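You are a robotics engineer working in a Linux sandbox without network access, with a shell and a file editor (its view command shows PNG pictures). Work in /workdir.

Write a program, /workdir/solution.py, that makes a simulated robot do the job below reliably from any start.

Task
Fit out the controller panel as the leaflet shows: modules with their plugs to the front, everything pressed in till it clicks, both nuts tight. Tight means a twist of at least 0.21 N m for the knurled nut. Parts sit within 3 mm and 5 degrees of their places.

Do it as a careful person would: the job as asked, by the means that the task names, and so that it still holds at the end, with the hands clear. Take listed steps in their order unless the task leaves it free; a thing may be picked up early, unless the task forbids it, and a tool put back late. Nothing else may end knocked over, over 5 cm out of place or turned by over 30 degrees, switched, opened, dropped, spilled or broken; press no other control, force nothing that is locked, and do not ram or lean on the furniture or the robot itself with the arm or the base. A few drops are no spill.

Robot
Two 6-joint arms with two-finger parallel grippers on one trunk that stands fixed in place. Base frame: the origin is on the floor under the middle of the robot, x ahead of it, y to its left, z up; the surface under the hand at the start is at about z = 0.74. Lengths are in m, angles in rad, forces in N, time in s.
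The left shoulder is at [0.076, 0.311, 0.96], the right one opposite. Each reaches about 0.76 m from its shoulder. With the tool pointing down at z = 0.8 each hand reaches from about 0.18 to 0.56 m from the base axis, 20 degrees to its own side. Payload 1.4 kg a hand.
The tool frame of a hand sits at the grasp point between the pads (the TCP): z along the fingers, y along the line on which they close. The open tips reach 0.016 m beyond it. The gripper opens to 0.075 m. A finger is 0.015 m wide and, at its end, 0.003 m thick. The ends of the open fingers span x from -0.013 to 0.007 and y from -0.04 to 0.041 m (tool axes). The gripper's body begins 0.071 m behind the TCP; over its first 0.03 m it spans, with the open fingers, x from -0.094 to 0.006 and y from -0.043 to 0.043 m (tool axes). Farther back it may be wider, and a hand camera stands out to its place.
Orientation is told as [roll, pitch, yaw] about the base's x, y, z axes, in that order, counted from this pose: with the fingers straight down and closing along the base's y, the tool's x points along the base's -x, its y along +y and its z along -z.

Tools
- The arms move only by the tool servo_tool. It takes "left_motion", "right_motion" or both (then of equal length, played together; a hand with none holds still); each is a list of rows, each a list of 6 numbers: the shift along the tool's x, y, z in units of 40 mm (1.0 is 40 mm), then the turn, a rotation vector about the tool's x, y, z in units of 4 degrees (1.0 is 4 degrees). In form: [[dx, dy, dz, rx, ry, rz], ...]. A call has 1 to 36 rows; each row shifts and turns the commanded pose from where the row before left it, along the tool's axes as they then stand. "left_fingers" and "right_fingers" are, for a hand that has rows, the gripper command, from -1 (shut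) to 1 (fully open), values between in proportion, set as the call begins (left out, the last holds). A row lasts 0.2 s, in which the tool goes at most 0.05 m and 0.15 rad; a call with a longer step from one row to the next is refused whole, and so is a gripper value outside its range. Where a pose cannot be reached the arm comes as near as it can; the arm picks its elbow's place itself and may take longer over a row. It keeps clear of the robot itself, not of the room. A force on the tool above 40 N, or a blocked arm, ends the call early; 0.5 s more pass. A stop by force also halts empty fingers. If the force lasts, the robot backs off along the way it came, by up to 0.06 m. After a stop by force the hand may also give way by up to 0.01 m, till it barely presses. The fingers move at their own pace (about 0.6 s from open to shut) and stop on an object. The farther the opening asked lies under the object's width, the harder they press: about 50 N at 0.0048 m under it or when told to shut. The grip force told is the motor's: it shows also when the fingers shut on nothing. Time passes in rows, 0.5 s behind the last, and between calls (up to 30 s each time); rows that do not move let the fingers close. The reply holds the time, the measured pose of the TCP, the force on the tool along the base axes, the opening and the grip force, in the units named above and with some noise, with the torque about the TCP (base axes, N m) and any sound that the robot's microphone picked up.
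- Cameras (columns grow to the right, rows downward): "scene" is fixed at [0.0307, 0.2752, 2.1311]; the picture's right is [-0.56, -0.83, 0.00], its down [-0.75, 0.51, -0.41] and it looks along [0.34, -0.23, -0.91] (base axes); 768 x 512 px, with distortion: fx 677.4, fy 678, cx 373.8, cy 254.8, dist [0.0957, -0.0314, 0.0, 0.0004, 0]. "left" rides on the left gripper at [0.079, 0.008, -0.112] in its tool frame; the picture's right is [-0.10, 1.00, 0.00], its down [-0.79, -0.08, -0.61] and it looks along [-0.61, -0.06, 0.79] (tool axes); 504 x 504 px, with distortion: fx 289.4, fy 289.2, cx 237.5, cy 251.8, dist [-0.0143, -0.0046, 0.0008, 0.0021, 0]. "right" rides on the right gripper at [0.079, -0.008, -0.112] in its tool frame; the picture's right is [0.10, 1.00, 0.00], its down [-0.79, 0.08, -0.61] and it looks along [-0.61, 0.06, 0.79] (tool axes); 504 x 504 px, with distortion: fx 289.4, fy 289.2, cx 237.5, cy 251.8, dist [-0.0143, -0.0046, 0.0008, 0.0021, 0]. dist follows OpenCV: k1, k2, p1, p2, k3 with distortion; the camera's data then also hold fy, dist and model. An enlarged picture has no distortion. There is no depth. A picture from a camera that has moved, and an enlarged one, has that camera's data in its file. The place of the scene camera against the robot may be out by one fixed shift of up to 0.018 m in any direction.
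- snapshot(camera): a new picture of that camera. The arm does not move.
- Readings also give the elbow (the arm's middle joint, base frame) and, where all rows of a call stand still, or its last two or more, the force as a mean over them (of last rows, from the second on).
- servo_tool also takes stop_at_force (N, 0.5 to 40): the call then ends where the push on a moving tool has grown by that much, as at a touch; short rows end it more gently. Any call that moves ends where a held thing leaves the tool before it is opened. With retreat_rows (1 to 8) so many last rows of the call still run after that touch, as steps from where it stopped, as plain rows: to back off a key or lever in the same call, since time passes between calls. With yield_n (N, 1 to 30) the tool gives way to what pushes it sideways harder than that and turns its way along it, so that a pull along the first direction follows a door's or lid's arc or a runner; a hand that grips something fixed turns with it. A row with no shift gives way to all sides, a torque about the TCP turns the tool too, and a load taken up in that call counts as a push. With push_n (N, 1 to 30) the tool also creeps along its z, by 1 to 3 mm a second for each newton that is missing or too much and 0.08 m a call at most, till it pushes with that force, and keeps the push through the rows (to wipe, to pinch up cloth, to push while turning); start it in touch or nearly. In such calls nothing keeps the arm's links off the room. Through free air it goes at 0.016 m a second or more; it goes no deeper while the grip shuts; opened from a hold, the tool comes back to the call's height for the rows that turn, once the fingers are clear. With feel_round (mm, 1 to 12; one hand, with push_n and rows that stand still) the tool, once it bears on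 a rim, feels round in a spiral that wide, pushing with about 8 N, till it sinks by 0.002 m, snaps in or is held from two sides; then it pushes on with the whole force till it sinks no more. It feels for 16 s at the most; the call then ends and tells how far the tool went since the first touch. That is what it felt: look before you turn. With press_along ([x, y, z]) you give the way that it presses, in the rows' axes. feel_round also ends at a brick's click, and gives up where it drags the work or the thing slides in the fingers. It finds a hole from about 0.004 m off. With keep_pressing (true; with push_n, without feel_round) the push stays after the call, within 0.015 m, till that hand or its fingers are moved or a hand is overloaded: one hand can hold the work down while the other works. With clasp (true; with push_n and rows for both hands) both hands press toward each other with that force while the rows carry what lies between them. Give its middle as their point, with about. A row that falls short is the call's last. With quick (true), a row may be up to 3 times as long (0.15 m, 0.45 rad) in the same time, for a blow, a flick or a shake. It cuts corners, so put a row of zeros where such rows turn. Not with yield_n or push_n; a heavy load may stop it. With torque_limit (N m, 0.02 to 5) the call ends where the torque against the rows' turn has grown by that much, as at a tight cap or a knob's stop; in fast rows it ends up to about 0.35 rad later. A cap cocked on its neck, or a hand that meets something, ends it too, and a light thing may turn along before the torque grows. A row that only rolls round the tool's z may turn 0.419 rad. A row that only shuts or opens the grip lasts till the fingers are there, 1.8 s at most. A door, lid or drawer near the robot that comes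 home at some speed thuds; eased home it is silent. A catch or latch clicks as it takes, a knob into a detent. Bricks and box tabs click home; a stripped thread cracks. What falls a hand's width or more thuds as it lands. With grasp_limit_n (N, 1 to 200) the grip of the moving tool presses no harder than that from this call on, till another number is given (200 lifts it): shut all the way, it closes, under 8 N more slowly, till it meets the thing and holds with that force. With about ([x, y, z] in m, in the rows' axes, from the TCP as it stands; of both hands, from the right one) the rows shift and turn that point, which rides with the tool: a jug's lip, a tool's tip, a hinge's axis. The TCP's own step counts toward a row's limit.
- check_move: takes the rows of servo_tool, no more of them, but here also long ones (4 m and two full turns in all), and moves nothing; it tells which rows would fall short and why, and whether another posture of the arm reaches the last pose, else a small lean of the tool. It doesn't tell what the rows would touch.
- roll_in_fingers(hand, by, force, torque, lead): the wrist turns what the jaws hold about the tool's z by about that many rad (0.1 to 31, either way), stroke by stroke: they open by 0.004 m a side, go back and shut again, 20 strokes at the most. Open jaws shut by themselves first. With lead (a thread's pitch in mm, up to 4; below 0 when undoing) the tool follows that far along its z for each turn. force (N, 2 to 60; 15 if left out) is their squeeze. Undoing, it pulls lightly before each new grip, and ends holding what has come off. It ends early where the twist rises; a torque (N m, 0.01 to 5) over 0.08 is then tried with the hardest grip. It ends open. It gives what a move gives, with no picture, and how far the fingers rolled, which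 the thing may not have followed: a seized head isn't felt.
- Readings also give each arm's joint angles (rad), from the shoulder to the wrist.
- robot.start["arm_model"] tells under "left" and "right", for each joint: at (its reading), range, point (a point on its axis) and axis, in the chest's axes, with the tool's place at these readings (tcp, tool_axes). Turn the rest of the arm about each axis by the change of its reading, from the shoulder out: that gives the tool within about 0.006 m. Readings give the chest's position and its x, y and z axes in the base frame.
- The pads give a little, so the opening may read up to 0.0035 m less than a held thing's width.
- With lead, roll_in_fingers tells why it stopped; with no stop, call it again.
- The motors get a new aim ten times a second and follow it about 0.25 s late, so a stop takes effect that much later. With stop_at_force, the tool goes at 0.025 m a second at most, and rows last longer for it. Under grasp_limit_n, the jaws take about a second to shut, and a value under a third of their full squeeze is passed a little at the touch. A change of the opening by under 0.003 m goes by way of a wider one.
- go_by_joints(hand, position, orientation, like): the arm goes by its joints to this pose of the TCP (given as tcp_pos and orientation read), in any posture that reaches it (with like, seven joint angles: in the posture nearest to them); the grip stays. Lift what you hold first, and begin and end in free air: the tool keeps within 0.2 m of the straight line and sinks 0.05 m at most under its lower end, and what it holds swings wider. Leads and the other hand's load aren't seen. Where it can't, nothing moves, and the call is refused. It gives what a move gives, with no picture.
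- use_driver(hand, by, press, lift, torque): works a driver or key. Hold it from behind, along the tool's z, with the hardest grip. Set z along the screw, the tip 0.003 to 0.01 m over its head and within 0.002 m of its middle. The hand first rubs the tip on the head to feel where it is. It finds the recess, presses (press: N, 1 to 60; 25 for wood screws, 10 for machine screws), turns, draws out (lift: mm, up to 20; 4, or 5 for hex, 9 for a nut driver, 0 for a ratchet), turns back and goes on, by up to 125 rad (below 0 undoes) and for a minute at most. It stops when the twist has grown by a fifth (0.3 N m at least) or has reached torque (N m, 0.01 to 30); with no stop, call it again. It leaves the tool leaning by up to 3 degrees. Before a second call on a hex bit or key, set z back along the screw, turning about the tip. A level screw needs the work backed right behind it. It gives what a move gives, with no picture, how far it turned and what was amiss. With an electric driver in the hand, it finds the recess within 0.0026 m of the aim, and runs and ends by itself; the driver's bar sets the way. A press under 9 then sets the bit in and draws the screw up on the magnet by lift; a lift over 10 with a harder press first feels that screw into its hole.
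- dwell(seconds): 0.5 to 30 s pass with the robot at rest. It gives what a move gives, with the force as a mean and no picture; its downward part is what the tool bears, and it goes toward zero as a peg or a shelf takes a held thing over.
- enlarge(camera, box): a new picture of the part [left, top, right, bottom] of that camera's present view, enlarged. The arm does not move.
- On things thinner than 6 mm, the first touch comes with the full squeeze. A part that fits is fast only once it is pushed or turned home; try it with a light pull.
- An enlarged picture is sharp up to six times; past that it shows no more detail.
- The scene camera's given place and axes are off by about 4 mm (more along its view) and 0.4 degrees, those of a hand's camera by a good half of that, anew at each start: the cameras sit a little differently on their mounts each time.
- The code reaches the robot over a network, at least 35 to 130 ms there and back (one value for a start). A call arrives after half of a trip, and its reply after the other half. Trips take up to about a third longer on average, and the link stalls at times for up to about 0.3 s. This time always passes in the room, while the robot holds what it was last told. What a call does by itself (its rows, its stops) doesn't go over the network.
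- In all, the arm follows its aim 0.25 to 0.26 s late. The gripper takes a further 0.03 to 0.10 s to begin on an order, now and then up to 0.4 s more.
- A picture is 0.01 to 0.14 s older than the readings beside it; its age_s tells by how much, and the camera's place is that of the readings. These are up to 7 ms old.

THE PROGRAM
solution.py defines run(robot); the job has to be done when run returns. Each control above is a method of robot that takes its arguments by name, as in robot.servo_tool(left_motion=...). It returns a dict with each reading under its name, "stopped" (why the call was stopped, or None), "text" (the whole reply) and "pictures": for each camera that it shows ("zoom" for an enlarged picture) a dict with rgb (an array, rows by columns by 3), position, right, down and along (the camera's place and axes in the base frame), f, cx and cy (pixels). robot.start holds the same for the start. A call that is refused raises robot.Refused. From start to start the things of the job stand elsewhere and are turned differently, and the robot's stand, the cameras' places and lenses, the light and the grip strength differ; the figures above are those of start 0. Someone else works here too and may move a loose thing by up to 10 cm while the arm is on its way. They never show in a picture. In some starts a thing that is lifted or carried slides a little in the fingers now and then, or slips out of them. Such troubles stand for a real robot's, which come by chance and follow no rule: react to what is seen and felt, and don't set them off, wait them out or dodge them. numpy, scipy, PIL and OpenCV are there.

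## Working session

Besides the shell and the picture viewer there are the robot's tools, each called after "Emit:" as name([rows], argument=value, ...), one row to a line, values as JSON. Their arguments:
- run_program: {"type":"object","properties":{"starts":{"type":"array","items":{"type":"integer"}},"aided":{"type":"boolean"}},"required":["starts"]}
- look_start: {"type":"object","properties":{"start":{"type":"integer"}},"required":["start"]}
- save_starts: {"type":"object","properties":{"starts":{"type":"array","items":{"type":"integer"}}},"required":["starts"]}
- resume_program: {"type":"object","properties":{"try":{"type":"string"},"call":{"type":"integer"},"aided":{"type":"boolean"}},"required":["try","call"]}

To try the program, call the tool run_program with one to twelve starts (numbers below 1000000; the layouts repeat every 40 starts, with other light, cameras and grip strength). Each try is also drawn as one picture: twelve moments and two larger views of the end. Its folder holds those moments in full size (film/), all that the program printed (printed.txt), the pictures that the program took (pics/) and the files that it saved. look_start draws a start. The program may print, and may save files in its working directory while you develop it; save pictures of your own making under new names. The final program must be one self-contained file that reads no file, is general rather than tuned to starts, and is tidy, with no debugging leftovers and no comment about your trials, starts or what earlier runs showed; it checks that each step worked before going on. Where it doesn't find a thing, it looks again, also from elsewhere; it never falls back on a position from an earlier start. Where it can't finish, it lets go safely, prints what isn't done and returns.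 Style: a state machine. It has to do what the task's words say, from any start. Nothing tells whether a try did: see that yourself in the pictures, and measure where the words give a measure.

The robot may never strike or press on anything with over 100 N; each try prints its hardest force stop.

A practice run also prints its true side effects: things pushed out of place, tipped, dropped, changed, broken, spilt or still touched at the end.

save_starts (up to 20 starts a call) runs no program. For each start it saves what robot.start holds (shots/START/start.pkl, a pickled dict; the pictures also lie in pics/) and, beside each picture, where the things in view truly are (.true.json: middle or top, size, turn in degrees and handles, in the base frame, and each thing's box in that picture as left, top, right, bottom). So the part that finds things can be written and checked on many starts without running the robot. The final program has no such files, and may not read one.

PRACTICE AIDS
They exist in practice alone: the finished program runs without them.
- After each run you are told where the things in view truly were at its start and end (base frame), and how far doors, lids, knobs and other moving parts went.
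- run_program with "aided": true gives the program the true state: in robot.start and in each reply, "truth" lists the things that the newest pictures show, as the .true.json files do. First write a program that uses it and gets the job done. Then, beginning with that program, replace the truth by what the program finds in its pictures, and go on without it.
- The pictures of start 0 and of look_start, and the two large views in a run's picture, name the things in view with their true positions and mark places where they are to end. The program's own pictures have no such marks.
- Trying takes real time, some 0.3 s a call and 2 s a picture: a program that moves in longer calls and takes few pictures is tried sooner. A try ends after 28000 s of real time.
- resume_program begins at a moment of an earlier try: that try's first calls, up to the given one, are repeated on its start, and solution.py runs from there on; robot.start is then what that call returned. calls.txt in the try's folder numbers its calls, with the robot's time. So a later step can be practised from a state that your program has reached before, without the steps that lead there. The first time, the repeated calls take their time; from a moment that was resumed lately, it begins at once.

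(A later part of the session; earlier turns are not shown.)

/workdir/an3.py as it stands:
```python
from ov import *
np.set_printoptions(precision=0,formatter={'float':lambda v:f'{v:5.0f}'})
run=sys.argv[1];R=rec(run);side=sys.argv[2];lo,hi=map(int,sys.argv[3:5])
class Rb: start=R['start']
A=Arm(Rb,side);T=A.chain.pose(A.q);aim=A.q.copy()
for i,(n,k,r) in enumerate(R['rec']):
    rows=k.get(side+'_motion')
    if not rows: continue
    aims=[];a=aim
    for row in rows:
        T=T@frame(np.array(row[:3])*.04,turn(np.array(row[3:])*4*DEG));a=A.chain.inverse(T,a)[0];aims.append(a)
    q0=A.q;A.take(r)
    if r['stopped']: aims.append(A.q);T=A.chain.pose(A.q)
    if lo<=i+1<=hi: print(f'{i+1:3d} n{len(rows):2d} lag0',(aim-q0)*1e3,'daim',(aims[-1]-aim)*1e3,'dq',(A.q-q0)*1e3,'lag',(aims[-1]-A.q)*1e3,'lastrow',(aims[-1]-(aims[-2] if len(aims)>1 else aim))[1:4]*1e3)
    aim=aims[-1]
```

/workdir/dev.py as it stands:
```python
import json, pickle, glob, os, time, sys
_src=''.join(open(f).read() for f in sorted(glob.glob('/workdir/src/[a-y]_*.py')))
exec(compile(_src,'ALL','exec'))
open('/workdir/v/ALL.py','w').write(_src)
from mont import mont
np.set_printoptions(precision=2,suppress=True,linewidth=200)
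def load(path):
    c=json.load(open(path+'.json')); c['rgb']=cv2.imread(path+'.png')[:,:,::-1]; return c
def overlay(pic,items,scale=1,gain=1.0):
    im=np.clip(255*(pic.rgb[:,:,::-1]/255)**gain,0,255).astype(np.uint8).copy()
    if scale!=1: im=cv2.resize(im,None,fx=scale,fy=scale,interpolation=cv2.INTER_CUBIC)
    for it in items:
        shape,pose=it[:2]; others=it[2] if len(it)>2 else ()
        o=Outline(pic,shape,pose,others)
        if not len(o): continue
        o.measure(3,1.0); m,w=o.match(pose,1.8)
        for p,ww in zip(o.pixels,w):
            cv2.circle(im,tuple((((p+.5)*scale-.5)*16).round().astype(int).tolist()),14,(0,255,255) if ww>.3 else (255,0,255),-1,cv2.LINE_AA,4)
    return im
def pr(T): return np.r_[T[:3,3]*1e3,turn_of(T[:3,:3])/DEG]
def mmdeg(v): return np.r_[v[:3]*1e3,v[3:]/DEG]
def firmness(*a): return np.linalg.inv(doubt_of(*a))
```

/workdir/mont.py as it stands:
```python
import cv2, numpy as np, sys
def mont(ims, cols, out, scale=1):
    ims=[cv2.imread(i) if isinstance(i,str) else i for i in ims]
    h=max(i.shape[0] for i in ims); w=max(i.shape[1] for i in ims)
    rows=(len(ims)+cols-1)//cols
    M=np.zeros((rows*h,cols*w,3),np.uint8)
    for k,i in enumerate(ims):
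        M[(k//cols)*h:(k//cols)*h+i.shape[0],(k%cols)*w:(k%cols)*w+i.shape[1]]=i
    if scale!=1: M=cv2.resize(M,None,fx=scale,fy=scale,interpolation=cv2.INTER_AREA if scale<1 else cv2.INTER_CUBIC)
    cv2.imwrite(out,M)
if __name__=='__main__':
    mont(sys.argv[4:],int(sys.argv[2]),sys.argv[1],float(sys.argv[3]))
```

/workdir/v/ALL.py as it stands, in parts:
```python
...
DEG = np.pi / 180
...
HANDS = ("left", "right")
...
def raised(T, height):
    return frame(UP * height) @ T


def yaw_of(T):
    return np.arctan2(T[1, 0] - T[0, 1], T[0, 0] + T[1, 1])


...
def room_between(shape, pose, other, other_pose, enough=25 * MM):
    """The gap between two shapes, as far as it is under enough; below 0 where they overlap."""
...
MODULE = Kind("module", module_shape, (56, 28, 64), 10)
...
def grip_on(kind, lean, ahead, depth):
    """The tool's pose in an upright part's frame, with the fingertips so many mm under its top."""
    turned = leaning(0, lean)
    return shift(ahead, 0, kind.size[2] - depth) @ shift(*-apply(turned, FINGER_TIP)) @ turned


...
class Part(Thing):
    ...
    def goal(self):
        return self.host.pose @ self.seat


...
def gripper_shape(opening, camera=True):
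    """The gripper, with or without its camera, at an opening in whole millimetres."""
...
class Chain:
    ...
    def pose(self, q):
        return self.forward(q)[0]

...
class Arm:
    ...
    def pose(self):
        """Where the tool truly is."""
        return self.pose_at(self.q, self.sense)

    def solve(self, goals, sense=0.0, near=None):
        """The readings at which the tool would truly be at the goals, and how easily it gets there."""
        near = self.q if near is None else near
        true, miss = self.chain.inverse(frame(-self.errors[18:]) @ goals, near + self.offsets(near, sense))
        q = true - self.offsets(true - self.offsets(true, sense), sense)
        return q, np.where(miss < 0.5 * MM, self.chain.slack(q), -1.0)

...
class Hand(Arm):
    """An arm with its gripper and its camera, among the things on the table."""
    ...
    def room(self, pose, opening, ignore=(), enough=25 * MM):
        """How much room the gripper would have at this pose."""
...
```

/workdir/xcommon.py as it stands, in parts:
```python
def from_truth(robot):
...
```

View /workdir/runs/008_start0/film.png

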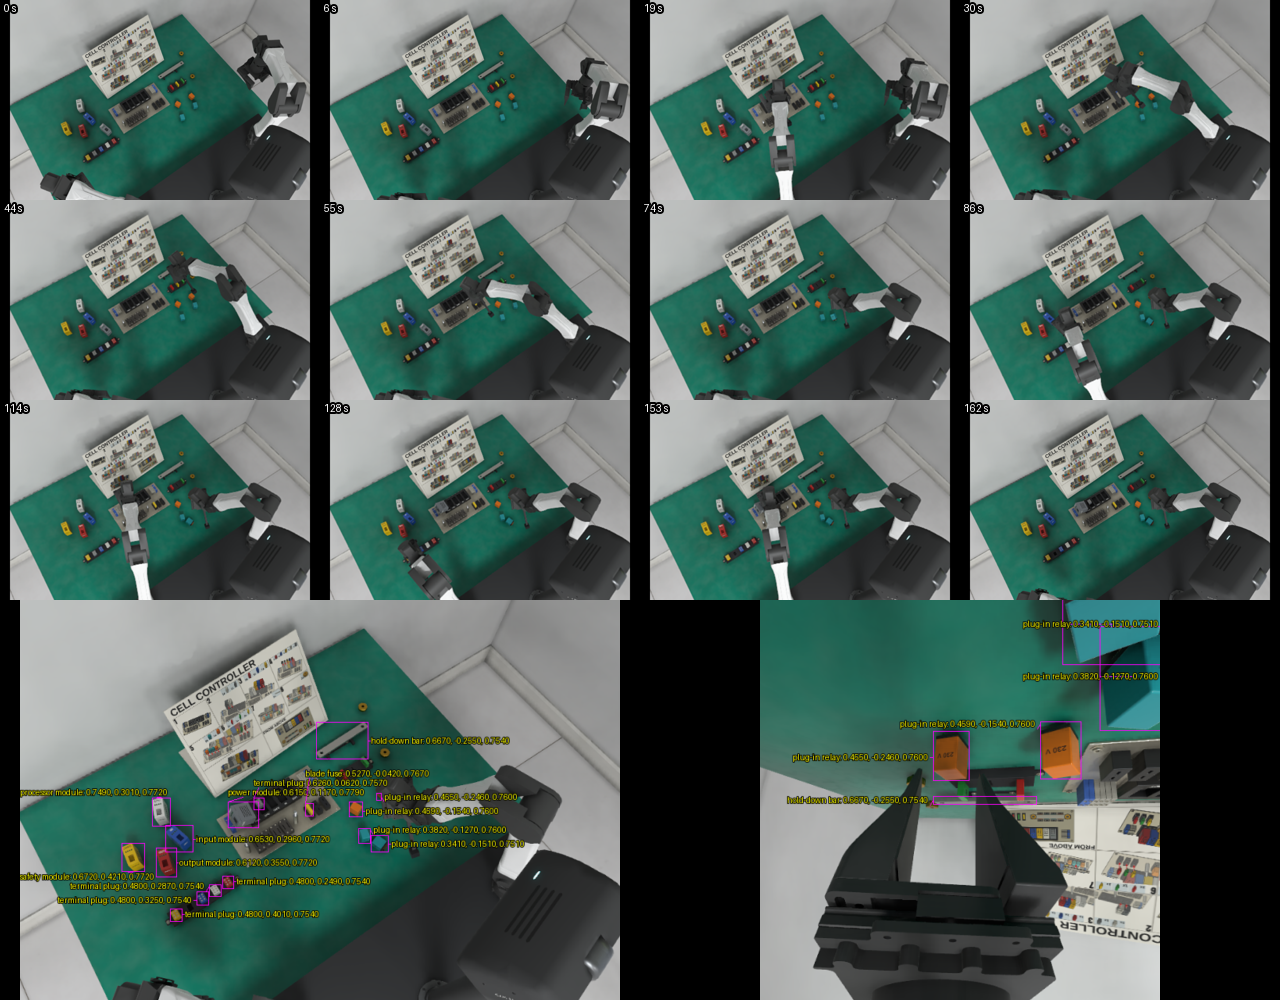

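```bash
cd /workdir && python an3.py 008_start0 left 1 200; cat runs/008_start0/log.txt | cut -c1-260 | tail -70
```

```text
  1 n11 lag0 [    0     0     0     0     0     0] daim [ -166   -50   438  -226   -42   735] dq [ -157   -42   428  -216   -37   727] lag [   -9    -7    11   -11    -5     8] lastrow [   -1     9    -5]
 16 n 2 lag0 [   -9    -7    11   -11    -5     8] daim [    0     0     0     0     0     0] dq [   -4    -1     5    -5    -1     2] lag [   -4    -6     6    -6    -4     7] lastrow [    0     0     0]
 18 n 2 lag0 [   -4    -6     6    -6    -4     7] daim [    0     0     0     0     0     0] dq [   -2    -1     1     0    -4    -1] lag [   -2    -5     6    -6    -0     8] lastrow [    0     0     0]
 20 n14 lag0 [   -2    -5     6    -6    -0     8] daim [ 1150   697 -1136   136   107   241] dq [ 1143   681 -1116   123    97   243] lag [    5    11   -14     7     9     6] lastrow [   13   -23     5]
 21 n 4 lag0 [    5    11   -14     7     9     6] daim [    0     0     0     0     0     0] dq [    0    -2     4    -3     1     0] lag [    5    14   -18    10     8     5] lastrow [    0     0     0]
 23 n 6 lag0 [    5    14   -18    10     8     5] daim [  102   127    83  -522   149   -78] dq [  101   130    54  -493   148   -70] lag [    6    11    11   -19     9    -3] lastrow [    7     2   -25]
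 24 n 4 lag0 [    6    11    11   -19     9    -3] daim [    0     0     0     0     0     0] dq [   -0    -0    -0     0    -0    -0] lag [    6    11    12   -20     9    -3] lastrow [    0     0     0]
 26 n17 lag0 [    6    11    12   -20     9    -3] daim [-1217  -747   979   494  -318  -229] dq [-1211  -728   985   467  -302  -229] lag [   -0    -8     5     7    -7    -2] lastrow [  -10    14     9]
 65 n14 lag0 [   -0    -8     5     7    -7    -2] daim [  883   525  -402  -953   323   186] dq [  873   513  -416  -933   311   172] lag [   10     3    19   -12     5    11] lastrow [   12    12   -24]
 66 n 3 lag0 [   10     3    19   -12     5    11] daim [    0     0     0     0     0     0] dq [    0     0     0    -0     1     0] lag [   10     3    19   -12     4    11] lastrow [    0     0     0]
 68 n 4 lag0 [   10     3    19   -12     4    11] daim [    2    35    36   -63     2     1] dq [    2    32    50   -77     2     3] lag [    9     6     4     3     4     9] lastrow [    3     3    -6]
 70 n 4 lag0 [    9     6     4     3     4     9] daim [    1    25     1   -35     3   -12] dq [    2    28     1   -27     5    -6] lag [    9     3     4    -6     2     3] lastrow [    2     0    -3]
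 71 n 2 lag0 [    9     3     4    -6     2     3] daim [    0     0     0     0     0     0] dq [    1     1    -3     2     6     1] lag [    7     2     7    -8    -4     1] lastrow [    0     0     0]
 72 n 3 lag0 [    7     2     7    -8    -4     1] daim [    0     0     0     0     0     0] dq [    0     0    -0     0     0     0] lag [    7     2     7    -8    -4     1] lastrow [    0     0     0]
 73 n 5 lag0 [    7     2     7    -8    -4     1] daim [   -0  -101   -71   169    -0    -0] dq [    1   -71   -46   152     1    -0] lag [    6   -28   -17     9    -5     1] lastrow [   -5    -4    10]
 75 n11 lag0 [    6   -28   -17     9    -5     1] daim [  252   434  -723   279   -22   -41] dq [  253   401  -735   296   -23   -36] lag [    5     4    -6    -7    -4    -3] lastrow [    5    19   -24]
 76 n 3 lag0 [    5     4    -6    -7    -4    -3] daim [    0     0     0     0     0     0] dq [    0    -0     2    -1     0     0] lag [    5     5    -7    -6    -4    -3] lastrow [    0     0     0]
 78 n 3 lag0 [    5     5    -7    -6    -4    -3] daim [  -10     7    19   -30    14     2] dq [   -5     8    24   -28     4    -2] lag [    0     4   -12    -8     6     1] lastrow [    1     3    -5]
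 80 n 4 lag0 [    0     4   -12    -8     6     1] daim [   -9    10    18   -37   -21    -6] dq [   -5    12    15   -38    -6    -2] lag [   -3     2    -9    -8    -9    -4] lastrow [    1     1    -4]
 82 n 2 lag0 [   -3     2    -9    -8    -9    -4] daim [    0     6     7   -12     0     3] dq [   -2     3     0    -4    -4    -0] lag [   -1     5    -2   -16    -5    -0] lastrow [    2     3    -4]
 84 n 3 lag0 [   -1     5    -2   -16    -5    -0] daim [    0     0     0     0     0     0] dq [  -11     5     8   -19   -31   -32] lag [   10    -0    -9     4    26    31] lastrow [    0     0     0]
 86 n 2 lag0 [   10    -0    -9     4    26    31] daim [    0     0     0     0     0     0] dq [  -23    19     7   -65    -3    -4] lag [   33   -19   -17    69    29    35] lastrow [    0     0     0]
 87 n 5 lag0 [   33   -19   -17    69    29    35] daim [  -17   -32   -50    32     2    -1] dq [   -7     7   -20    -0   -17    14] lag [   23   -58   -47   101    48    19] lastrow [   -2    -4     6]
 89 n13 lag0 [   23   -58   -47   101    48    19] daim [ -554  -560  1230  -655  -352  -418] dq [ -567  -519  1133  -598  -312  -430] lag [   35   -99    51    45     8    31] lastrow [   21     8   -29]
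 90 n 3 lag0 [   35   -99    51    45     8    31] daim [    0     0     0     0     0     0] dq [   -0     0     0    -0    -0    -0] lag [   35   -99    50    45     8    31] lastrow [    0     0     0]
 92 n 4 lag0 [   35   -99    50    45     8    31] daim [   33     5    24   -27   -32   -11] dq [   14    12    20   -59   -27   -15] lag [   54  -106    54    77     2    36] lastrow [   -1     2     0]
 94 n 5 lag0 [   54  -106    54    77     2    36] daim [   17    12    35   -91    31    16] dq [   20    11    44   -79     8    10] lag [   51  -105    46    65    26    42] lastrow [   -0     2    -0]
 95 n 2 lag0 [   51  -105    46    65    26    42] daim [    0     0     0     0     0     0] dq [    2    -0     2    -2     2    -0] lag [   49  -105    44    67    24    42] lastrow [    0     0     0]
 96 n 3 lag0 [   49  -105    44    67    24    42] daim [    0     0     0     0     0     0] dq [   -0     0     0    -0    -0    -0] lag [   49  -105    44    67    24    42] lastrow [    0     0     0]
 97 n 5 lag0 [   49  -105    44    67    24    42] daim [    1  -124   -49   119     2    -1] dq [    5  -106   -15    95     2     1] lag [   45  -123    10    91    25    41] lastrow [   -8    -3    11]
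 99 n12 lag0 [   45  -123    10    91    25    41] daim [  560   542 -1148   660   338   415] dq [  565   433 -1060   646   342   421] lag [   40   -14   -78   106    21    35] lastrow [   15   -17     4]
100 n 3 lag0 [   40   -14   -78   106    21    35] daim [    0     0     0     0     0     0] dq [    0     0    -1     0     0     0] lag [   39   -14   -77   105    21    35] lastrow [    0     0     0]
102 n 4 lag0 [   39   -14   -77   105    21    35] daim [  -20    25     5   -14     7     3] dq [  -14    36   -11     1     2     0] lag [   33   -25   -61    90    26    38] lastrow [    3    -2     1]
104 n 2 lag0 [   33   -25   -61    90    26    38] daim [   14    12    29   -44    -0     2] dq [    6    18     5   -22     1     1] lag [   42   -30   -37    68    25    38] lastrow [    3     1    -4]
106 n 2 lag0 [   42   -30   -37    68    25    38] daim [   -1    10    10   -17    -2    -3] dq [   -1     8     7   -26    -0    -0] lag [   41   -27   -34    77    23    36] lastrow [    2     3    -4]
108 n 3 lag0 [   41   -27   -34    77    23    36] daim [    0     0     0     0     0     0] dq [    6    94   104  -291   -28     7] lag [   35  -121  -138   368    51    29] lastrow [    0     0     0]
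110 n 2 lag0 [   35  -121  -138   368    51    29] daim [    0     0     0     0     0     0] dq [    1     1     1    -5    -5     3] lag [   34  -122  -139   374    57    26] lastrow [    0     0     0]
111 n 5 lag0 [   34  -122  -139   374    57    26] daim [    3   -11  -143   133     2     1] dq [    1   -26   -15   112    18     1] lag [   36  -108  -268   395    41    26] lastrow [   -0    -7     8]
113 n20 lag0 [   36  -108  -268   395    41    26] daim [-1073 -1022   783   906  -207    19] dq [-1100 -1052   895  1056  -142    -9] lag [   63   -78  -379   244   -24    53] lastrow [  -13     7     0]
[56 61s]    fit#16 panel 0.97/647 d [-0.2 -0.2 -0.7  0.  -0.   0. ] prior [0.6 0.6 0.5 0.1 0.1 0.1] post [0.1 0.  0.1 0.  0.  0. ] 0.1s
[56 61s]    fit#17 yellow fuse 0.97/51 d [-0.2 -0.1  0.2  0.1 -0.1 -0.1] prior [1. 1. 1. 1. 1. 1.] post [0.5 0.2 0.4 0.4 0.5 0.5] 0.0s
[56 61s] touch part-goal read [ 1.3 -0.3 11.8  0.   0.  -0.2] seen [ 1.4 -0.1 12.7  0.1 -0.1 -0.3] F [-3.5 -1.6  0.1] op 7.9
[57 68s]    >> servo_tool stopped in row 3 (right hand): it sank and bears again, or is held from two sides; the commanded pose is now the measured one the right tool went since the first touch: [-0.0005, 0.0001, -0.0102] | heard: snap | stopped in row 3 (righ
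[58 68s]    fit#18 panel 0.97/494 d [-0.1  0.   0.3 -0.  -0.1 -0.1] prior [0.5 0.4 0.4 0.1 0.1 0.1] post [0.1 0.  0.1 0.  0.  0. ] 0.1s
[58 68s]    fit#19 yellow fuse 0.99/56 d [-0.1 -0.   0.1  0.2 -0.3  0. ] prior [1. 1. 1. 1. 1. 1.] post [0.5 0.2 0.4 0.3 0.5 0.4] 0.0s
[58 68s] felt part-goal read [ 0.5 -0.1  0.4 -0.2  0.6 -0.1] seen [ 0.6  0.   0.2  0.1  0.4 -0.1] F [ 1.4  1.3 -0.6] op 7.9
[61 71s]    fit#20 panel 0.97/575 d [ 0.5  0.6  0.4  0.1 -0.1  0. ] prior [1.1 1.  1.2 0.2 0.2 0.2] post [0.1 0.  0.1 0.1 0.1 0. ] 0.0s
[61 71s]    fit#21 yellow fuse 0.99/83 d [-0.2  0.  -0.   0.1  0.  -0.1] prior [1. 1. 1. 1. 1. 1.] post [0.5 0.1 0.4 0.3 0.4 0.2] 0.0s
[61 71s] left part-goal read None seen [ 0.4  0.   0.2  0.1  0.4 -0.2] F [-0.1  0.2 -1.9] op 11.9
[61 71s] ===== teal relay
[64 75s]    fit#22 teal relay 0.14/52 d [-2.5 -2.8 -2.5 -0.2  0.3  0.4] prior [4.8 3.9 3.9 0.6 0.7 3. ] post [2.4 1.  1.5 0.5 0.5 2.6] 0.1s
[64 75s] not seen teal relay
[64 75s] ===== grey module
[67 80s]    fit#23 grey module 0.99/86 d [ 1.7  0.3 -1.8  0.2 -0.1  0. ] prior [5.7 5.1 4.1 0.7 0.9 3.1] post [0.5 0.3 0.4 0.3 0.3 0.5] 0.0s
[69 82s]    fit#24 grey module 1.00/211 d [ 0.7  0.  -0.1  0.1 -0.2  0. ] prior [3.1 3.1 1.1 0.5 0.5 1. ] post [0.2 0.1 0.1 0.1 0.1 0.2] 0.0s
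[69 82s] above: miss [-2.3  0.3 -2.5 -0.1  0.1  0.1]
[70 83s] at grip: miss [-1.1  0.2 -1.3  0.3  0.3 -0.1]
[72 86s] gripped 27.4 50.0
[73 87s] lifted 27.4 [-1.   0.1 -2.8]
[74 87s]    fit#25 grey module 1.00/199 d [-0.   0.8  0.1 -0.9  0.1 -0.6] prior [2. 2. 2. 2. 2. 2.] post [0.2 0.1 0.1 0.1 0.1 0.3] 0.0s
[74 87s] hold vs plan [ 1.2  0.3  1.4 -1.2  0.2 -0.5]
[77 92s]    fit#26 panel 0.97/385 d [-0.8 -0.2  2.3 -0.1  0.   0. ] prior [3.5 3.7 3.4 0.6 0.6 0.7] post [0.2 0.1 0.1 0.1 0.1 0.1] 0.0s
[79 93s]    fit#27 panel 0.99/422 d [ 1.6  3.4  0.2 -0.1  0.1  0.3] prior [1.6 3.7 0.8 0.2 0.2 0.4] post [0.1 0.  0.1 0.1 0.1 0.1] 0.0s
[79 93s]    fit#28 grey module 0.94/146 d [-0.4 -0.   0.1  0.1  0.2  0.4] prior [1. 1. 1. 1. 1. 1.] post [0.2 0.1 0.1 0.2 0.2 0.4] 0.0s
[79 93s] hover14 part-goal read [-2.4  1.4 21.3  0.2  0.4 -0. ] seen [-4.7 -1.9 21.1  0.5  0.5  0. ] F [ 0.6 -0.6 -0.7] op 27.4
[81 95s]    fit#29 panel 1.00/395 d [-0.5 -0.3 -0.4 -0.   0.1 -0.1] prior [0.7 1.  0.7 0.2 0.2 0.2] post [0.1 0.  0.1 0.1 0.1 0.1] 0.0s
[81 95s]    fit#30 grey module 0.95/154 d [-0.   0.   0.  -0.   0.   0.1] prior [1. 1. 1. 1. 1. 1.] post [0.2 0.1 0.1 0.1 0.2 0.3] 0.0s
[81 95s] hover4 part-goal read [-1.  -1.6 12.8 -0.   0.1 -0. ] seen [-0.5 -1.3 13.2 -0.   0.   0.2] F [-0.7  0.1 -0.2] op 27.4
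[83 96s]    fit#31 panel 0.99/391 d [ 0.1  0.  -0.2 -0.  -0.  -0. ] prior [0.5 0.6 0.5 0.1 0.1 0.1] post [0.1 0.  0.1 0.1 0.1 0.1] 0.0s
[83 96s]    fit#32 grey module 0.96/154 d [-0.  -0.  -0.   0.  -0.  -0.1] prior [1. 1. 1. 1. 1. 1.] post [0.2 0.1 0.1 0.1 0.2 0.3] 0.0s
[83 96s] touch part-goal read [ 0.1 -1.  11.8 -0.2  0.1  0.1] seen [-0.1 -1.1 12.  -0.1  0.   0.1] F [-1.6  0.4  1.3] op 27.4
[84 114s]    >> servo_tool None the left tool went since the first touch: [-0.0005, 0.0006, -0.0007]
[85 114s]    fit#33 panel 0.99/372 d [ 0.4  1.1 -0.5  0.1  0.1  0. ] prior [0.2 0.2 0.2 0.1 0.1 0.1] post [0.1 0.  0.1 0.1 0.1 0.1] 0.0s
[85 114s]    fit#34 grey module 0.99/143 d [-0.1 -0.   0.1  0.1  0.2 -0. ] prior [1. 1. 1. 1. 1. 1.] post [0.2 0.1 0.1 0.1 0.2 0.4] 0.0s
[85 114s] felt part-goal read [ 1.7  0.7  7.5 -0.4  0.3 -1.8] seen [ 1.1 -0.1  8.1 -0.3  0.3 -1.9] F [-10.2  -0.4  10.2] op 27.4
[88 118s]    fit#35 panel 1.00/370 d [ 0.7 -0.4  1.  -0.  -0.2 -0. ] prior [1.  1.1 1.1 0.2 0.2 0.2] post [0.1 0.  0.1 0.1 0.1 0.1] 0.0s
[88 118s]    fit#36 grey module 0.41/150 d [ 0.2  1.  -0.9 -0.9  0.2 -0.6] prior [1. 1. 1. 1. 1. 1.] post [0.5 0.3 0.2 0.3 0.3 0.4] 0.2s
[88 118s] left part-goal read None seen [ 1.1 -0.1  8.1 -0.3  0.3 -1.9] F [ 0.3 -1.5 -0.9] op 28.799999999999997
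[88 118s] ===== grey plug
[91 122s]    fit#37 grey plug 0.99/26 d [-1.4 -0.7 -0.5 -0.   0.  -1. ] prior [4.6 3.9 3.3 0.6 0.7 3. ] post [1.7 0.3 0.8 0.5 0.5 1.2] 0.0s
[93 124s]    fit#38 grey plug 0.68/136 d [-3.3 -0.8  3.3  0.7 -0.5  0.4] prior [3.1 2.8 1.3 0.5 0.5 1.4] post [0.6 0.1 0.2 0.3 0.3 0.3] 0.1s
[93 124s] above: miss [13.3 10.1 -5.2  0.2 -1.9  0.4]
[94 126s] at grip: miss [11.1  1.4  1.6  0.4 -3.2  0. ]
[96 128s] gripped 16.9 50.4
[97 130s] lifted 16.9 [-2.3 -0.1 -3.1]
[98 130s]    fit#39 grey plug 0.81/127 d [-0.4  1.4 -1.8  1.   1.3  0.3] prior [2. 2. 2. 2. 2. 2.] post [0.4 0.1 0.1 0.3 0.2 0.6] 0.0s
[98 130s] hold vs plan [-11.6  -0.2  -3.5   0.5   4.5   0.2]
[101 134s]    fit#40 panel 0.88/300 d [-0.8 -1.5 -1.8 -0.2  0.3  0.3] prior [3.5 3.9 3.8 0.6 0.7 0.7] post [0.2 0.2 0.1 0.1 0.2 0.1] 0.0s
[103 136s]    fit#41 panel 0.72/58 d [ 0.   0.1  0.1 -0.   0.   0. ] prior [0.7 1.  0.7 0.2 0.2 0.2] post [0.4 0.3 0.3 0.1 0.2 0.2] 0.2s
[103 136s]    fit#42 grey module 0.48/124 d [-0.1  1.1 -0.1  0.5 -0.1  0.1] prior [1.1 1.  1.  1.  1.  1. ] post [0.8 0.5 0.4 0.5 0.5 0.3] 0.2s
[103 136s]    fit#43 grey plug 0.87/82 d [-0.2  0.   0.1  0.1 -0.3  0. ] prior [1. 1. 1. 1. 1. 1.] post [0.5 0.2 0.2 0.5 0.4 0.7] 0.0s
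[103 136s] hover14 part-goal read [ 0.1  2.  15.1 -0.1  0.3 -0.1] seen [ 0.1  1.9 15.1  0.   0.  -0.1] F [-4.7  0.6 -0.7] op 16.9
[105 138s]    fit#44 panel 0.90/19 d [-0.4  0.1 -0.4  0.   0.1 -0. ] prior [0.8 0.8 0.8 0.2 0.2 0.2] post [0.5 0.8 0.4 0.2 0.2 0.2] 0.0s
[105 138s]    fit#45 grey module 0.53/125 d [-0.2 -1.7 -1.9  0.2 -2.2  1.4] prior [1.1 1.3 1.1 1.  1.  1. ] post [0.7 0.5 0.3 0.4 0.4 0.4] 0.2s
[105 138s]    fit#46 grey plug 0.91/92 d [ 0.8  0.2 -0.3 -0.   0.1 -0.2] prior [1. 1. 1. 1. 1. 1.] post [0.5 0.2 0.2 0.5 0.3 0.7] 0.0s
[105 138s] hover4 part-goal read [1.2 2.1 5.6 0.1 0.1 0.1] seen [ 2.3  2.2  5.8  0.   0.1 -0.1] F [-2.7  2.1  0.5] op 16.9
[107 139s]    fit#47 panel 1.00/15 d [ 0. -0.  0. -0. -0.  0.] prior [0.7 0.9 0.7 0.2 0.2 0.2] post [0.6 0.9 0.4 0.2 0.2 0.2] 0.0s
[107 139s]    fit#48 grey module 0.53/117 d [ 0.8  1.6  2.2  0.5  3.2 -0.2] prior [1.1 1.4 1.1 1.  1.  1. ] post [0.6 0.4 0.2 0.4 0.2 0.2] 0.2s
[107 139s]    fit#49 grey plug 0.86/97 d [-0.4  0.5  0.1 -0.1  0.1  0.1] prior [1. 1. 1. 1. 1. 1.] post [0.5 0.2 0.1 0.4 0.3 0.6] 0.0s
[107 139s] touch part-goal read [ 5.   1.   2.  -0.2 -0.5 -0.1] seen [ 4.6  1.4  2.1 -0.3 -0.4  0. ] F [-3.1  1.2  1.4] op 16.9
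[108 153s]    >> servo_tool None the left tool went since the first touch: [0.0011, -0.0126, -0.027]
[109 153s]    fit#50 panel 0.77/250 d [ 0.5  4.6 -0.6  0.2 -0.1  0.3] prior [0.8 0.9 0.6 0.2 0.2 0.2] post [0.2 0.1 0.1 0.1 0.1 0.1] 0.2s
[109 153s]    fit#51 grey module 0.36/114 d [-0.4 -2.   0.8  1.6  0.1  0.9] prior [1. 1. 1. 1. 1. 1.] post [0.6 0.4 0.3 0.3 0.8 0.9] 0.2s
[109 153s]    fit#52 grey plug 0.86/24 d [-0.2  0.1  0.2 -0.  -0.4  0.1] prior [1. 1. 1. 1. 1. 1.] post [0.9 0.4 0.3 0.9 0.8 0.9] 0.0s
[109 153s] felt part-goal read [ 17.9 -13.7 -53.9  -3.7  -4.8  -1.2] seen [ 17.2 -18.6 -53.2  -4.   -5.1  -1.4] F [ 0.6 -2.1  3.9] op 16.9
[112 157s]    fit#53 panel 0.74/231 d [ 0.9 -0.6  2.  -0.2 -0.4 -0.1] prior [0.8 1.  1.4 0.2 0.2 0.2] post [0.2 0.1 0.1 0.1 0.1 0.1] 0.2s
[112 157s]    fit#54 grey module 0.45/111 d [ 0.3 -1.4  0.9  0.5  0.6  0.5] prior [1. 1. 1. 1. 1. 1.] post [0.5 0.4 0.4 0.2 0.8 0.9] 0.2s
[112 157s]    fit#55 grey plug 0.41/18 d [ 0.3  0.   1.   0.   0.3 -0.1] prior [1. 1. 1. 1. 1. 1.] post [1.  0.4 0.5 0.9 1.  1. ] 0.1s
[112 157s] left part-goal read None seen [ 17.2 -18.6 -53.2  -4.   -5.1  -1.4] F [-0.9 -0.4 -1.4] op 20.9
```

```bash
cd /workdir && python - <<'E'
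import json
d=json.load(open('shots/0/pics/000_scene.true.json'))
for t in d['things']: print({k:v for k,v in t.items() if k!='box'})
import pickle
s=pickle.load(open('shots/0/start.pkl','rb'))
print(json.dumps(s['arm_model']['left']))
E
cat > feas.py <<'E'
from dev import *
exec(open('xcommon.py').read())
class Rb: pass
def world(n):
    r=Rb(); r.start=pickle.load(open(f'shots/{n}/start.pkl','rb')); r.start['truth']=json.load(open(f'shots/{n}/pics/000_scene.true.json'))['things']
    panel,parts,things=from_truth(r)
    return r,panel,parts,things
if __name__=='__main__':
  for n in range(20):
    r,panel,parts,things=world(n)
    h=Hand(r,'left',things)
    out=[]
    for p in parts[:5]:
        if p.pose is None: out.append('none');continue
        leans=np.arange(15,76,5)
        G=np.array([grip_on(MODULE,l*DEG,-8,8) for l in leans])
        _,a=h.solve(p.pose@G);_,b=h.solve(p.goal@G)
        rm=np.array([h.room(p.pose@g,42,[p]) for g in G]);rg=np.array([h.room(raised(p.goal,.008)@g,30,[p]) for g in G])
        ok=(a>.05)&(rm>3e-3);ok2=(b>.05)&(rg>0e-3)
        f=lambda m:f'{leans[m].min()}-{leans[m].max()}' if m.any() else '--'
        out.append(f'({p.pose[0,3]:.2f},{p.pose[1,3]:.2f},{yaw_of(p.pose)/DEG:3.0f}) r{f(a>.05)} p{f(ok)} g{f(ok2)}'+(' ' if (ok&ok2).any() else '!'))
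        p.pose=p.goal
    print(n,' | '.join(out))
E
python feas.py
```

```text
{'name': 'hold-down bar', 'centre': [0.667, -0.255, 0.754], 'size': [0.182, 0.022, 0.008], 'yaw': -88.0, 'tilt': 0, 'foot_top_z': [0.75, 0.758]}
{'name': 'power module', 'centre': [0.552, 0.254, 0.772], 'size': [0.028, 0.056, 0.064], 'yaw': -73.0, 'tilt': 0, 'foot_top_z': [0.74, 0.804]}
{'name': 'processor module', 'centre': [0.749, 0.301, 0.772], 'size': [0.028, 0.056, 0.064], 'yaw': -110.0, 'tilt': 0, 'foot_top_z': [0.74, 0.804]}
{'name': 'safety module', 'centre': [0.672, 0.421, 0.772], 'size': [0.028, 0.056, 0.064], 'yaw': -97.0, 'tilt': 0, 'foot_top_z': [0.74, 0.804]}
{'name': 'input module', 'centre': [0.653, 0.296, 0.772], 'size': [0.028, 0.056, 0.064], 'yaw': -75.0, 'tilt': 0, 'foot_top_z': [0.74, 0.804]}
{'name': 'output module', 'centre': [0.612, 0.355, 0.772], 'size': [0.028, 0.056, 0.064], 'yaw': -103.0, 'tilt': 0, 'foot_top_z': [0.74, 0.804]}
{'name': 'terminal plug', 'centre': [0.48, 0.363, 0.754], 'size': [0.018, 0.024, 0.022], 'yaw': -90.0, 'tilt': 0, 'foot_top_z': [0.743, 0.765]}
{'name': 'terminal plug', 'centre': [0.48, 0.287, 0.754], 'size': [0.018, 0.024, 0.022], 'yaw': -90.0, 'tilt': 0, 'foot_top_z': [0.743, 0.765]}
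{'name': 'terminal plug', 'centre': [0.48, 0.401, 0.754], 'size': [0.018, 0.024, 0.022], 'yaw': -90.0, 'tilt': 0, 'foot_top_z': [0.743, 0.765]}
{'name': 'terminal plug', 'centre': [0.48, 0.325, 0.754], 'size': [0.018, 0.024, 0.022], 'yaw': -90.0, 'tilt': 0, 'foot_top_z': [0.743, 0.765]}
{'name': 'terminal plug', 'centre': [0.48, 0.249, 0.754], 'size': [0.018, 0.024, 0.022], 'yaw': -90.0, 'tilt': 0, 'foot_top_z': [0.743, 0.765]}
{'name': 'plug-in relay', 'centre': [0.459, -0.154, 0.76], 'size': [0.022, 0.028, 0.04], 'yaw': -67.0, 'tilt': 0, 'foot_top_z': [0.74, 0.779]}
{'name': 'plug-in relay', 'centre': [0.382, -0.127, 0.76], 'size': [0.022, 0.028, 0.04], 'yaw': -108.0, 'tilt': 0, 'foot_top_z': [0.74, 0.779]}
{'name': 'plug-in relay', 'centre': [0.455, -0.246, 0.76], 'size': [0.022, 0.028, 0.04], 'yaw': -84.0, 'tilt': 0, 'foot_top_z': [0.74, 0.779]}
{'name': 'plug-in relay', 'centre': [0.4, -0.228, 0.76], 'size': [0.022, 0.028, 0.04], 'yaw': -112.0, 'tilt': 0, 'foot_top_z': [0.74, 0.779]}
{'name': 'blade fuse', 'centre': [0.565, -0.225, 0.759], 'size': [0.009, 0.029, 0.032], 'yaw': -90.0, 'tilt': 0, 'foot_top_z': [0.743, 0.775]}
{"at": [-0.60284, 0.08884, 0.0, 1.71514, 1.33343, 1.58057, -0.59446], "range": [[-2.58309, 3.01942], [-1.53589, 2.05949], [0.0, 0.0], [0.03491, 3.05433], [-1.53589, 1.53589], [0.03491, 3.10669], [-2.05949, 2.05949]], "point": [[0.06, 0.3, -0.0409], [0.0765, 0.3113, 0.0], [0.0765, 0.3113, 0.0], [0.0958, 0.3246, 0.263], [0.3035, 0.4676, 0.2648], [0.3363, 0.4902, 0.1909], [0.3037, 0.4682, 0.1555]], "axis": [[0.0, 0.0, -1.0], [-0.567, 0.8237, 0.0], [0.0, 0.0, 0.0], [-0.567, 0.8237, 0.0], [-0.567, 0.8237, 0.0], [0.8237, 0.567, 0.0043], [0.002, -0.0105, 0.9999]], "slides": [false, false, false, false, false, false, false], "tcp": [0.2594, 0.4692, 0.0245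], "tool_axes": [[-1.0, -0.0085, 0.0019], [-0.0084, 0.9999, 0.0106], [-0.002, 0.0105, -0.9999]]}
0 (0.55,0.25, 17) r15-75 p15-70 g30-75  | (0.75,0.30,-20) r55-75 p-- g40-75! | (0.67,0.42, -7) r35-75 p35-70 g40-75  | (0.65,0.30, 15) r30-75 p30-60 g40-75  | (0.61,0.35,-13) r20-75 p20-65 g70-75!
1 (0.56,0.23,-23) r15-75 p15-70 g30-75  | (0.65,0.38, 13) r30-75 p30-60 g40-75  | (0.56,0.39,  9) r15-75 p15-70 g40-75  | (0.67,0.29, 19) r30-75 p30-60 g40-75  | (0.67,0.23,-23) r35-75 p35-70 g70-75 
2 (0.58,0.24, 18) r15-75 p15-70 g30-75  | (0.74,0.32, 35) r60-75 p60-70 g40-75  | (0.58,0.42,-34) r20-75 p20-70 g40-75  | (0.65,0.31, -9) r30-75 p30-60 g40-75  | (0.57,0.33,-10) r15-75 p15-70 g70-75 
3 (0.59,0.26,  9) r15-75 p15-70 g30-75  | (0.76,0.28,-18) r55-75 p-- g40-75! | (0.65,0.35,  0) r25-75 p25-60 g40-75  | (0.68,0.29, 17) r35-75 p35-70 g40-75  | (0.56,0.34,  1) r15-75 p15-70 g70-75 
4 (0.56,0.24, 32) r15-75 p15-70 g30-75  | (0.67,0.33,-33) r40-75 p40-50 g40-75  | (0.55,0.40,  1) r15-75 p15-70 g40-75  | (0.66,0.23,  9) r30-75 p30-70 g40-75  | (0.59,0.33,-31) r15-75 p15-65 g--!
5 (0.56,0.25,-16) r15-75 p15-70 g30-75  | (0.66,0.32,  4) r30-75 p30-60 g40-75  | (0.58,0.42, 39) r15-75 p15-65 g40-75  | (0.65,0.23, -3) r30-75 p30-60 g40-75  | (0.56,0.31, -8) r15-75 p15-70 g70-75 
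6 (0.56,0.25,  7) r15-75 p15-70 g30-75  | (0.68,0.37,  3) r35-75 p35-65 g40-75  | (0.57,0.39,  8) r15-75 p15-70 g40-75  | (0.69,0.29,  8) r35-75 p35-70 g40-75  | (0.59,0.33, 11) r15-75 p15-70 g70-75 
7 (0.58,0.24, 27) r15-75 p15-70 g30-75  | (0.76,0.28,  6) r55-75 p-- g40-75! | (0.62,0.41,  7) r25-75 p25-65 g40-75  | (0.75,0.21,-23) r55-75 p-- g40-75! | (0.57,0.32,-37) r15-75 p15-70 g70-75 
8 (0.59,0.24, 14) r15-75 p15-70 g30-75  | (0.72,0.34,-23) r50-75 p50-55 g40-75! | (0.61,0.37,-15) r20-75 p20-65 g40-75  | (0.69,0.25, 13) r40-75 p40-70 g40-75  | (0.56,0.31,-12) r15-75 p15-70 g70-75 
9 (0.58,0.24,  7) r15-75 p15-70 g30-75  | (0.78,0.32,-26) r70-75 p-- g40-75! | (0.64,0.42, 43) r30-75 p30-60 g40-75  | (0.74,0.24,-27) r55-75 p-- g40-75! | (0.56,0.34,-11) r15-75 p15-70 g70-75 
10 (0.55,0.24,-18) r15-75 p15-70 g30-75  | (0.69,0.37, 13) r40-75 p40-50 g40-75  | (0.56,0.39,  8) r15-75 p15-70 g40-75  | (0.69,0.26, 21) r40-75 p40-70 g40-75  | (0.54,0.32,-21) r15-75 p15-70 g70-75 
11 (0.57,0.24,-16) r15-75 p15-70 g30-75  | (0.68,0.36, 15) r35-75 p35-50 g40-75  | (0.55,0.40, 11) r15-75 p15-70 g40-75  | (0.66,0.25,-15) r30-75 p30-60 g40-75  | (0.55,0.31,-34) r15-75 p15-70 g70-75 
12 (0.55,0.24,-17) r15-75 p15-70 g30-75  | (0.73,0.32,-17) r50-75 p50-65 g40-75! | (0.64,0.38, -4) r25-75 p25-60 g40-75  | (0.70,0.25,  6) r40-75 p40-70 g40-75  | (0.63,0.22, -2) r25-75 p25-65 g70-75!
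13 (0.56,0.25,-20) r15-75 p15-70 g30-75  | (0.67,0.36, 14) r35-75 p35-60 g40-75  | (0.57,0.38,-30) r15-75 p15-70 g40-75  | (0.69,0.27,-14) r35-75 p35-50 g40-75  | (0.57,0.32, -3) r15-75 p15-70 g70-75 
14 (0.55,0.26,-13) r15-75 p15-70 g30-75  | (0.78,0.32, 20) r60-75 p-- g40-75! | (0.65,0.36, 30) r30-75 p30-60 g40-75  | (0.75,0.23,  5) r55-75 p55-70 g40-75  | (0.66,0.24, 17) r35-75 p35-70 g70-75 
15 (0.56,0.26, 14) r15-75 p15-70 g30-75  | (0.65,0.32,-23) r30-75 p30-60 g40-75  | (0.64,0.41,-22) r30-75 p30-70 g40-75  | (0.66,0.25, -9) r30-75 p30-60 g40-75  | (0.56,0.33, -9) r15-75 p15-70 g70-75 
16 (0.56,0.25,-14) r15-75 p15-70 g30-75  | (0.76,0.22,-16) r55-75 p55-70 g40-75  | (0.64,0.38, -9) r25-75 p25-60 g40-75  | (0.67,0.30, 14) r35-75 p35-65 g40-75  | (0.56,0.31, -9) r15-75 p15-70 g70-75 
17 (0.57,0.26,  6) r15-75 p15-70 g30-75  | (0.66,0.34, -1) r30-75 p30-55 g40-75  | (0.67,0.40,-24) r40-75 p40-70 g40-75  | (0.65,0.29, -7) r30-75 p30-60 g40-75  | (0.55,0.33, 11) r15-75 p15-70 g70-75 
18 (0.56,0.24, -8) r15-75 p15-70 g30-75  | (0.67,0.32,  0) r30-75 p30-60 g40-75  | (0.57,0.40,-26) r15-75 p15-70 g40-75  | (0.64,0.24, -5) r25-75 p25-60 g40-75  | (0.59,0.34,  2) r15-75 p15-70 g--!
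19 (0.55,0.24,  1) r15-75 p15-70 g30-75  | (0.65,0.38, -7) r30-75 p30-60 g40-75  | (0.69,0.31, 18) r40-75 p40-70 g40-75  | (0.66,0.25, 22) r30-75 p30-70 g40-75  | (0.59,0.32, -2) r15-75 p15-70 g70-75 
```

```bash
cd /workdir && python - <<'E'
exec(open('feas.py').read().split("if __name__")[0])
r,panel,parts,things=world(0)
for p in parts[:4]: p.pose=p.goal
for side in HANDS:
  h=Hand(r,side,things)
  for b in (2,3,4):
    p=parts[b]; keep=[x.pose for x in parts]
    for x in parts[b:5]: x.pose=None
    for ahead in (0,-10,-20):
        s=''
        for l in range(30,61,5):
            g=grip_on(MODULE,l*DEG,ahead,7);T=raised(p.goal,.005)@g
            q,a=h.solve(T[None]);q2,a2=h.solve(raised(T,.02)[None])
            s+=f' {l}: {a[0]:5.2f}/{a2[0]:5.2f} rm {room_between(gripper_shape(32),T,panel.shape,panel.pose)*1e3:4.0f} |'
        print(side,'bay',b+1,ahead,s)
    for x,k in zip(parts,keep): x.pose=k
E
python mont.py v/a.png 2 1.6 runs/008_start0/film/$(ls runs/008_start0/film | sed -n 6p) runs/008_start0/film/$(ls runs/008_start0/film | sed -n 7p) ; ls runs/008_start0/film
```

```text
left bay 3 0  30: -1.00/-1.00 rm   25 | 35: -0.06/-1.00 rm   25 | 40:  0.14/ 0.11 rm   25 | 45:  0.25/ 0.23 rm   25 | 50:  0.33/ 0.32 rm   25 | 55:  0.40/ 0.39 rm   25 | 60:  0.45/ 0.45 rm   25 |
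left bay 3 -10  30: -1.00/-1.00 rm   25 | 35:  0.05/ 0.01 rm   25 | 40:  0.19/ 0.17 rm   25 | 45:  0.29/ 0.27 rm   25 | 50:  0.37/ 0.35 rm   25 | 55:  0.43/ 0.42 rm   25 | 60:  0.48/ 0.48 rm   23 |
left bay 3 -20  30: -1.00/-1.00 rm   25 | 35:  0.12/ 0.09 rm   25 | 40:  0.24/ 0.22 rm   25 | 45:  0.33/ 0.31 rm   25 | 50:  0.40/ 0.39 rm   25 | 55:  0.46/ 0.45 rm   23 | 60:  0.51/ 0.50 rm   19 |
left bay 4 0  30: -1.00/-1.00 rm   25 | 35: -1.00/-1.00 rm   25 | 40: -0.01/-0.08 rm   25 | 45:  0.15/ 0.13 rm   25 | 50:  0.25/ 0.24 rm   25 | 55:  0.33/ 0.32 rm   25 | 60:  0.39/ 0.38 rm   25 |
left bay 4 -10  30: -1.00/-1.00 rm   25 | 35: -1.00/-1.00 rm   25 | 40:  0.07/ 0.04 rm   25 | 45:  0.20/ 0.18 rm   25 | 50:  0.29/ 0.28 rm   25 | 55:  0.36/ 0.35 rm   25 | 60:  0.42/ 0.41 rm   24 |
left bay 4 -20  30: -1.00/-1.00 rm   25 | 35: -0.06/-1.00 rm   25 | 40:  0.14/ 0.11 rm   25 | 45:  0.24/ 0.23 rm   25 | 50:  0.32/ 0.31 rm   25 | 55:  0.39/ 0.38 rm   23 | 60:  0.45/ 0.44 rm   21 |
left bay 5 0  30: -1.00/-1.00 rm   25 | 35: -1.00/-1.00 rm   25 | 40: -1.00/-1.00 rm   25 | 45: -0.01/-0.07 rm   25 | 50:  0.14/ 0.13 rm   25 | 55:  0.24/ 0.23 rm   25 | 60:  0.31/ 0.30 rm   25 |
left bay 5 -10  30: -1.00/-1.00 rm   25 | 35: -1.00/-1.00 rm   25 | 40: -1.00/-1.00 rm   25 | 45:  0.07/ 0.04 rm   25 | 50:  0.19/ 0.18 rm   25 | 55:  0.28/ 0.27 rm   25 | 60:  0.34/ 0.34 rm   22 |
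left bay 5 -20  30: -1.00/-1.00 rm   25 | 35: -1.00/-1.00 rm   25 | 40: -0.05/-1.00 rm   25 | 45:  0.13/ 0.11 rm   25 | 50:  0.23/ 0.22 rm   25 | 55:  0.31/ 0.30 rm   23 | 60:  0.37/ 0.37 rm   19 |
right bay 3 0  30: -1.00/-1.00 rm   25 | 35: -1.00/-1.00 rm   25 | 40: -1.00/-1.00 rm   25 | 45:  0.05/ 0.01 rm   25 | 50:  0.18/ 0.16 rm   25 | 55:  0.26/ 0.25 rm   25 | 60:  0.33/ 0.33 rm   25 |
right bay 3 -10  30: -1.00/-1.00 rm   25 | 35: -1.00/-1.00 rm   25 | 40: -0.15/-1.00 rm   25 | 45:  0.11/ 0.09 rm   25 | 50:  0.22/ 0.21 rm   25 | 55:  0.30/ 0.29 rm   25 | 60:  0.36/ 0.36 rm   23 |
right bay 3 -20  30: -1.00/-1.00 rm   25 | 35: -1.00/-1.00 rm   25 | 40:  0.02/-0.03 rm   25 | 45:  0.17/ 0.14 rm   25 | 50:  0.26/ 0.25 rm   25 | 55:  0.33/ 0.32 rm   23 | 60:  0.39/ 0.39 rm   19 |
right bay 4 0  30: -1.00/-1.00 rm   25 | 35: -1.00/-1.00 rm   25 | 40:  0.04/-0.00 rm   25 | 45:  0.18/ 0.16 rm   25 | 50:  0.27/ 0.26 rm   25 | 55:  0.35/ 0.34 rm   25 | 60:  0.41/ 0.40 rm   25 |
right bay 4 -10  30: -1.00/-1.00 rm   25 | 35: -1.00/-1.00 rm   25 | 40:  0.11/ 0.08 rm   25 | 45:  0.23/ 0.21 rm   25 | 50:  0.31/ 0.30 rm   25 | 55:  0.38/ 0.37 rm   25 | 60:  0.44/ 0.43 rm   24 |
right bay 4 -20  30: -1.00/-1.00 rm   25 | 35:  0.01/-0.05 rm   25 | 40:  0.17/ 0.14 rm   25 | 45:  0.27/ 0.25 rm   25 | 50:  0.35/ 0.33 rm   25 | 55:  0.41/ 0.40 rm   23 | 60:  0.46/ 0.46 rm   21 |
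right bay 5 0  30: -1.00/-1.00 rm   25 | 35:  0.00/-0.06 rm   25 | 40:  0.17/ 0.14 rm   25 | 45:  0.27/ 0.25 rm   25 | 50:  0.35/ 0.34 rm   25 | 55:  0.42/ 0.41 rm   25 | 60:  0.47/ 0.46 rm   25 |
right bay 5 -10  30: -1.00/-1.00 rm   25 | 35:  0.09/ 0.05 rm   25 | 40:  0.22/ 0.20 rm   25 | 45:  0.31/ 0.29 rm   25 | 50:  0.38/ 0.37 rm   25 | 55:  0.44/ 0.44 rm   25 | 60:  0.50/ 0.49 rm   22 |
right bay 5 -20  30: -0.04/-1.00 rm   25 | 35:  0.15/ 0.12 rm   25 | 40:  0.26/ 0.24 rm   25 | 45:  0.34/ 0.33 rm   25 | 50:  0.41/ 0.40 rm   25 | 55:  0.47/ 0.46 rm   23 | 60:  0.52/ 0.52 rm   19 |
00_0s.png
01_6s.png
02_19s.png
03_30s.png
04_44s.png
05_55s.png
06_74s.png
07_86s.png
08_114s.png
09_128s.png
10_153s.png
11_162s.png
```

```bash
cd /workdir && python - <<'E'
exec(open('feas.py').read().split("if __name__")[0])
r,panel,parts,things=world(0)
for p in parts[:4]: p.pose=p.goal
h=Hand(r,'left',things)
p=parts[4]
for l in (45,50,55,60,65,70):
    T=raised(p.goal,.008)@grip_on(MODULE,l*DEG,-8,8)
    print(l,[(t.name,round(room_between(gripper_shape(30),T,t.shape,t.pose)*1e3,1)) for t in things if t.pose is not None and t is not p and room_between(gripper_shape(30),T,t.shape,t.pose)<.01])
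E
python - <<'E'
import cv2
a=cv2.imread('/workdir/runs/008_start0/film/06_74s.png');print(a.shape)
ims=[cv2.resize(cv2.imread('/workdir/runs/008_start0/film/'+f)[120:360,380:700],None,fx=2.4,fy=2.4,interpolation=cv2.INTER_CUBIC) for f in ('04_44s.png','05_55s.png','06_74s.png','03_30s.png')]
import sys;sys.path.insert(0,'/workdir')
from mont import mont
mont(ims,2,'/workdir/v/a.png')
E
```

```text
45 [('blue module', np.float64(-0.0))]
50 [('blue module', np.float64(-0.0))]
55 [('blue module', np.float64(-0.0))]
60 [('blue module', np.float64(-0.0))]
65 [('blue module', np.float64(0.0))]
70 [('blue module', np.float64(0.0))]
(400, 640, 3)
```

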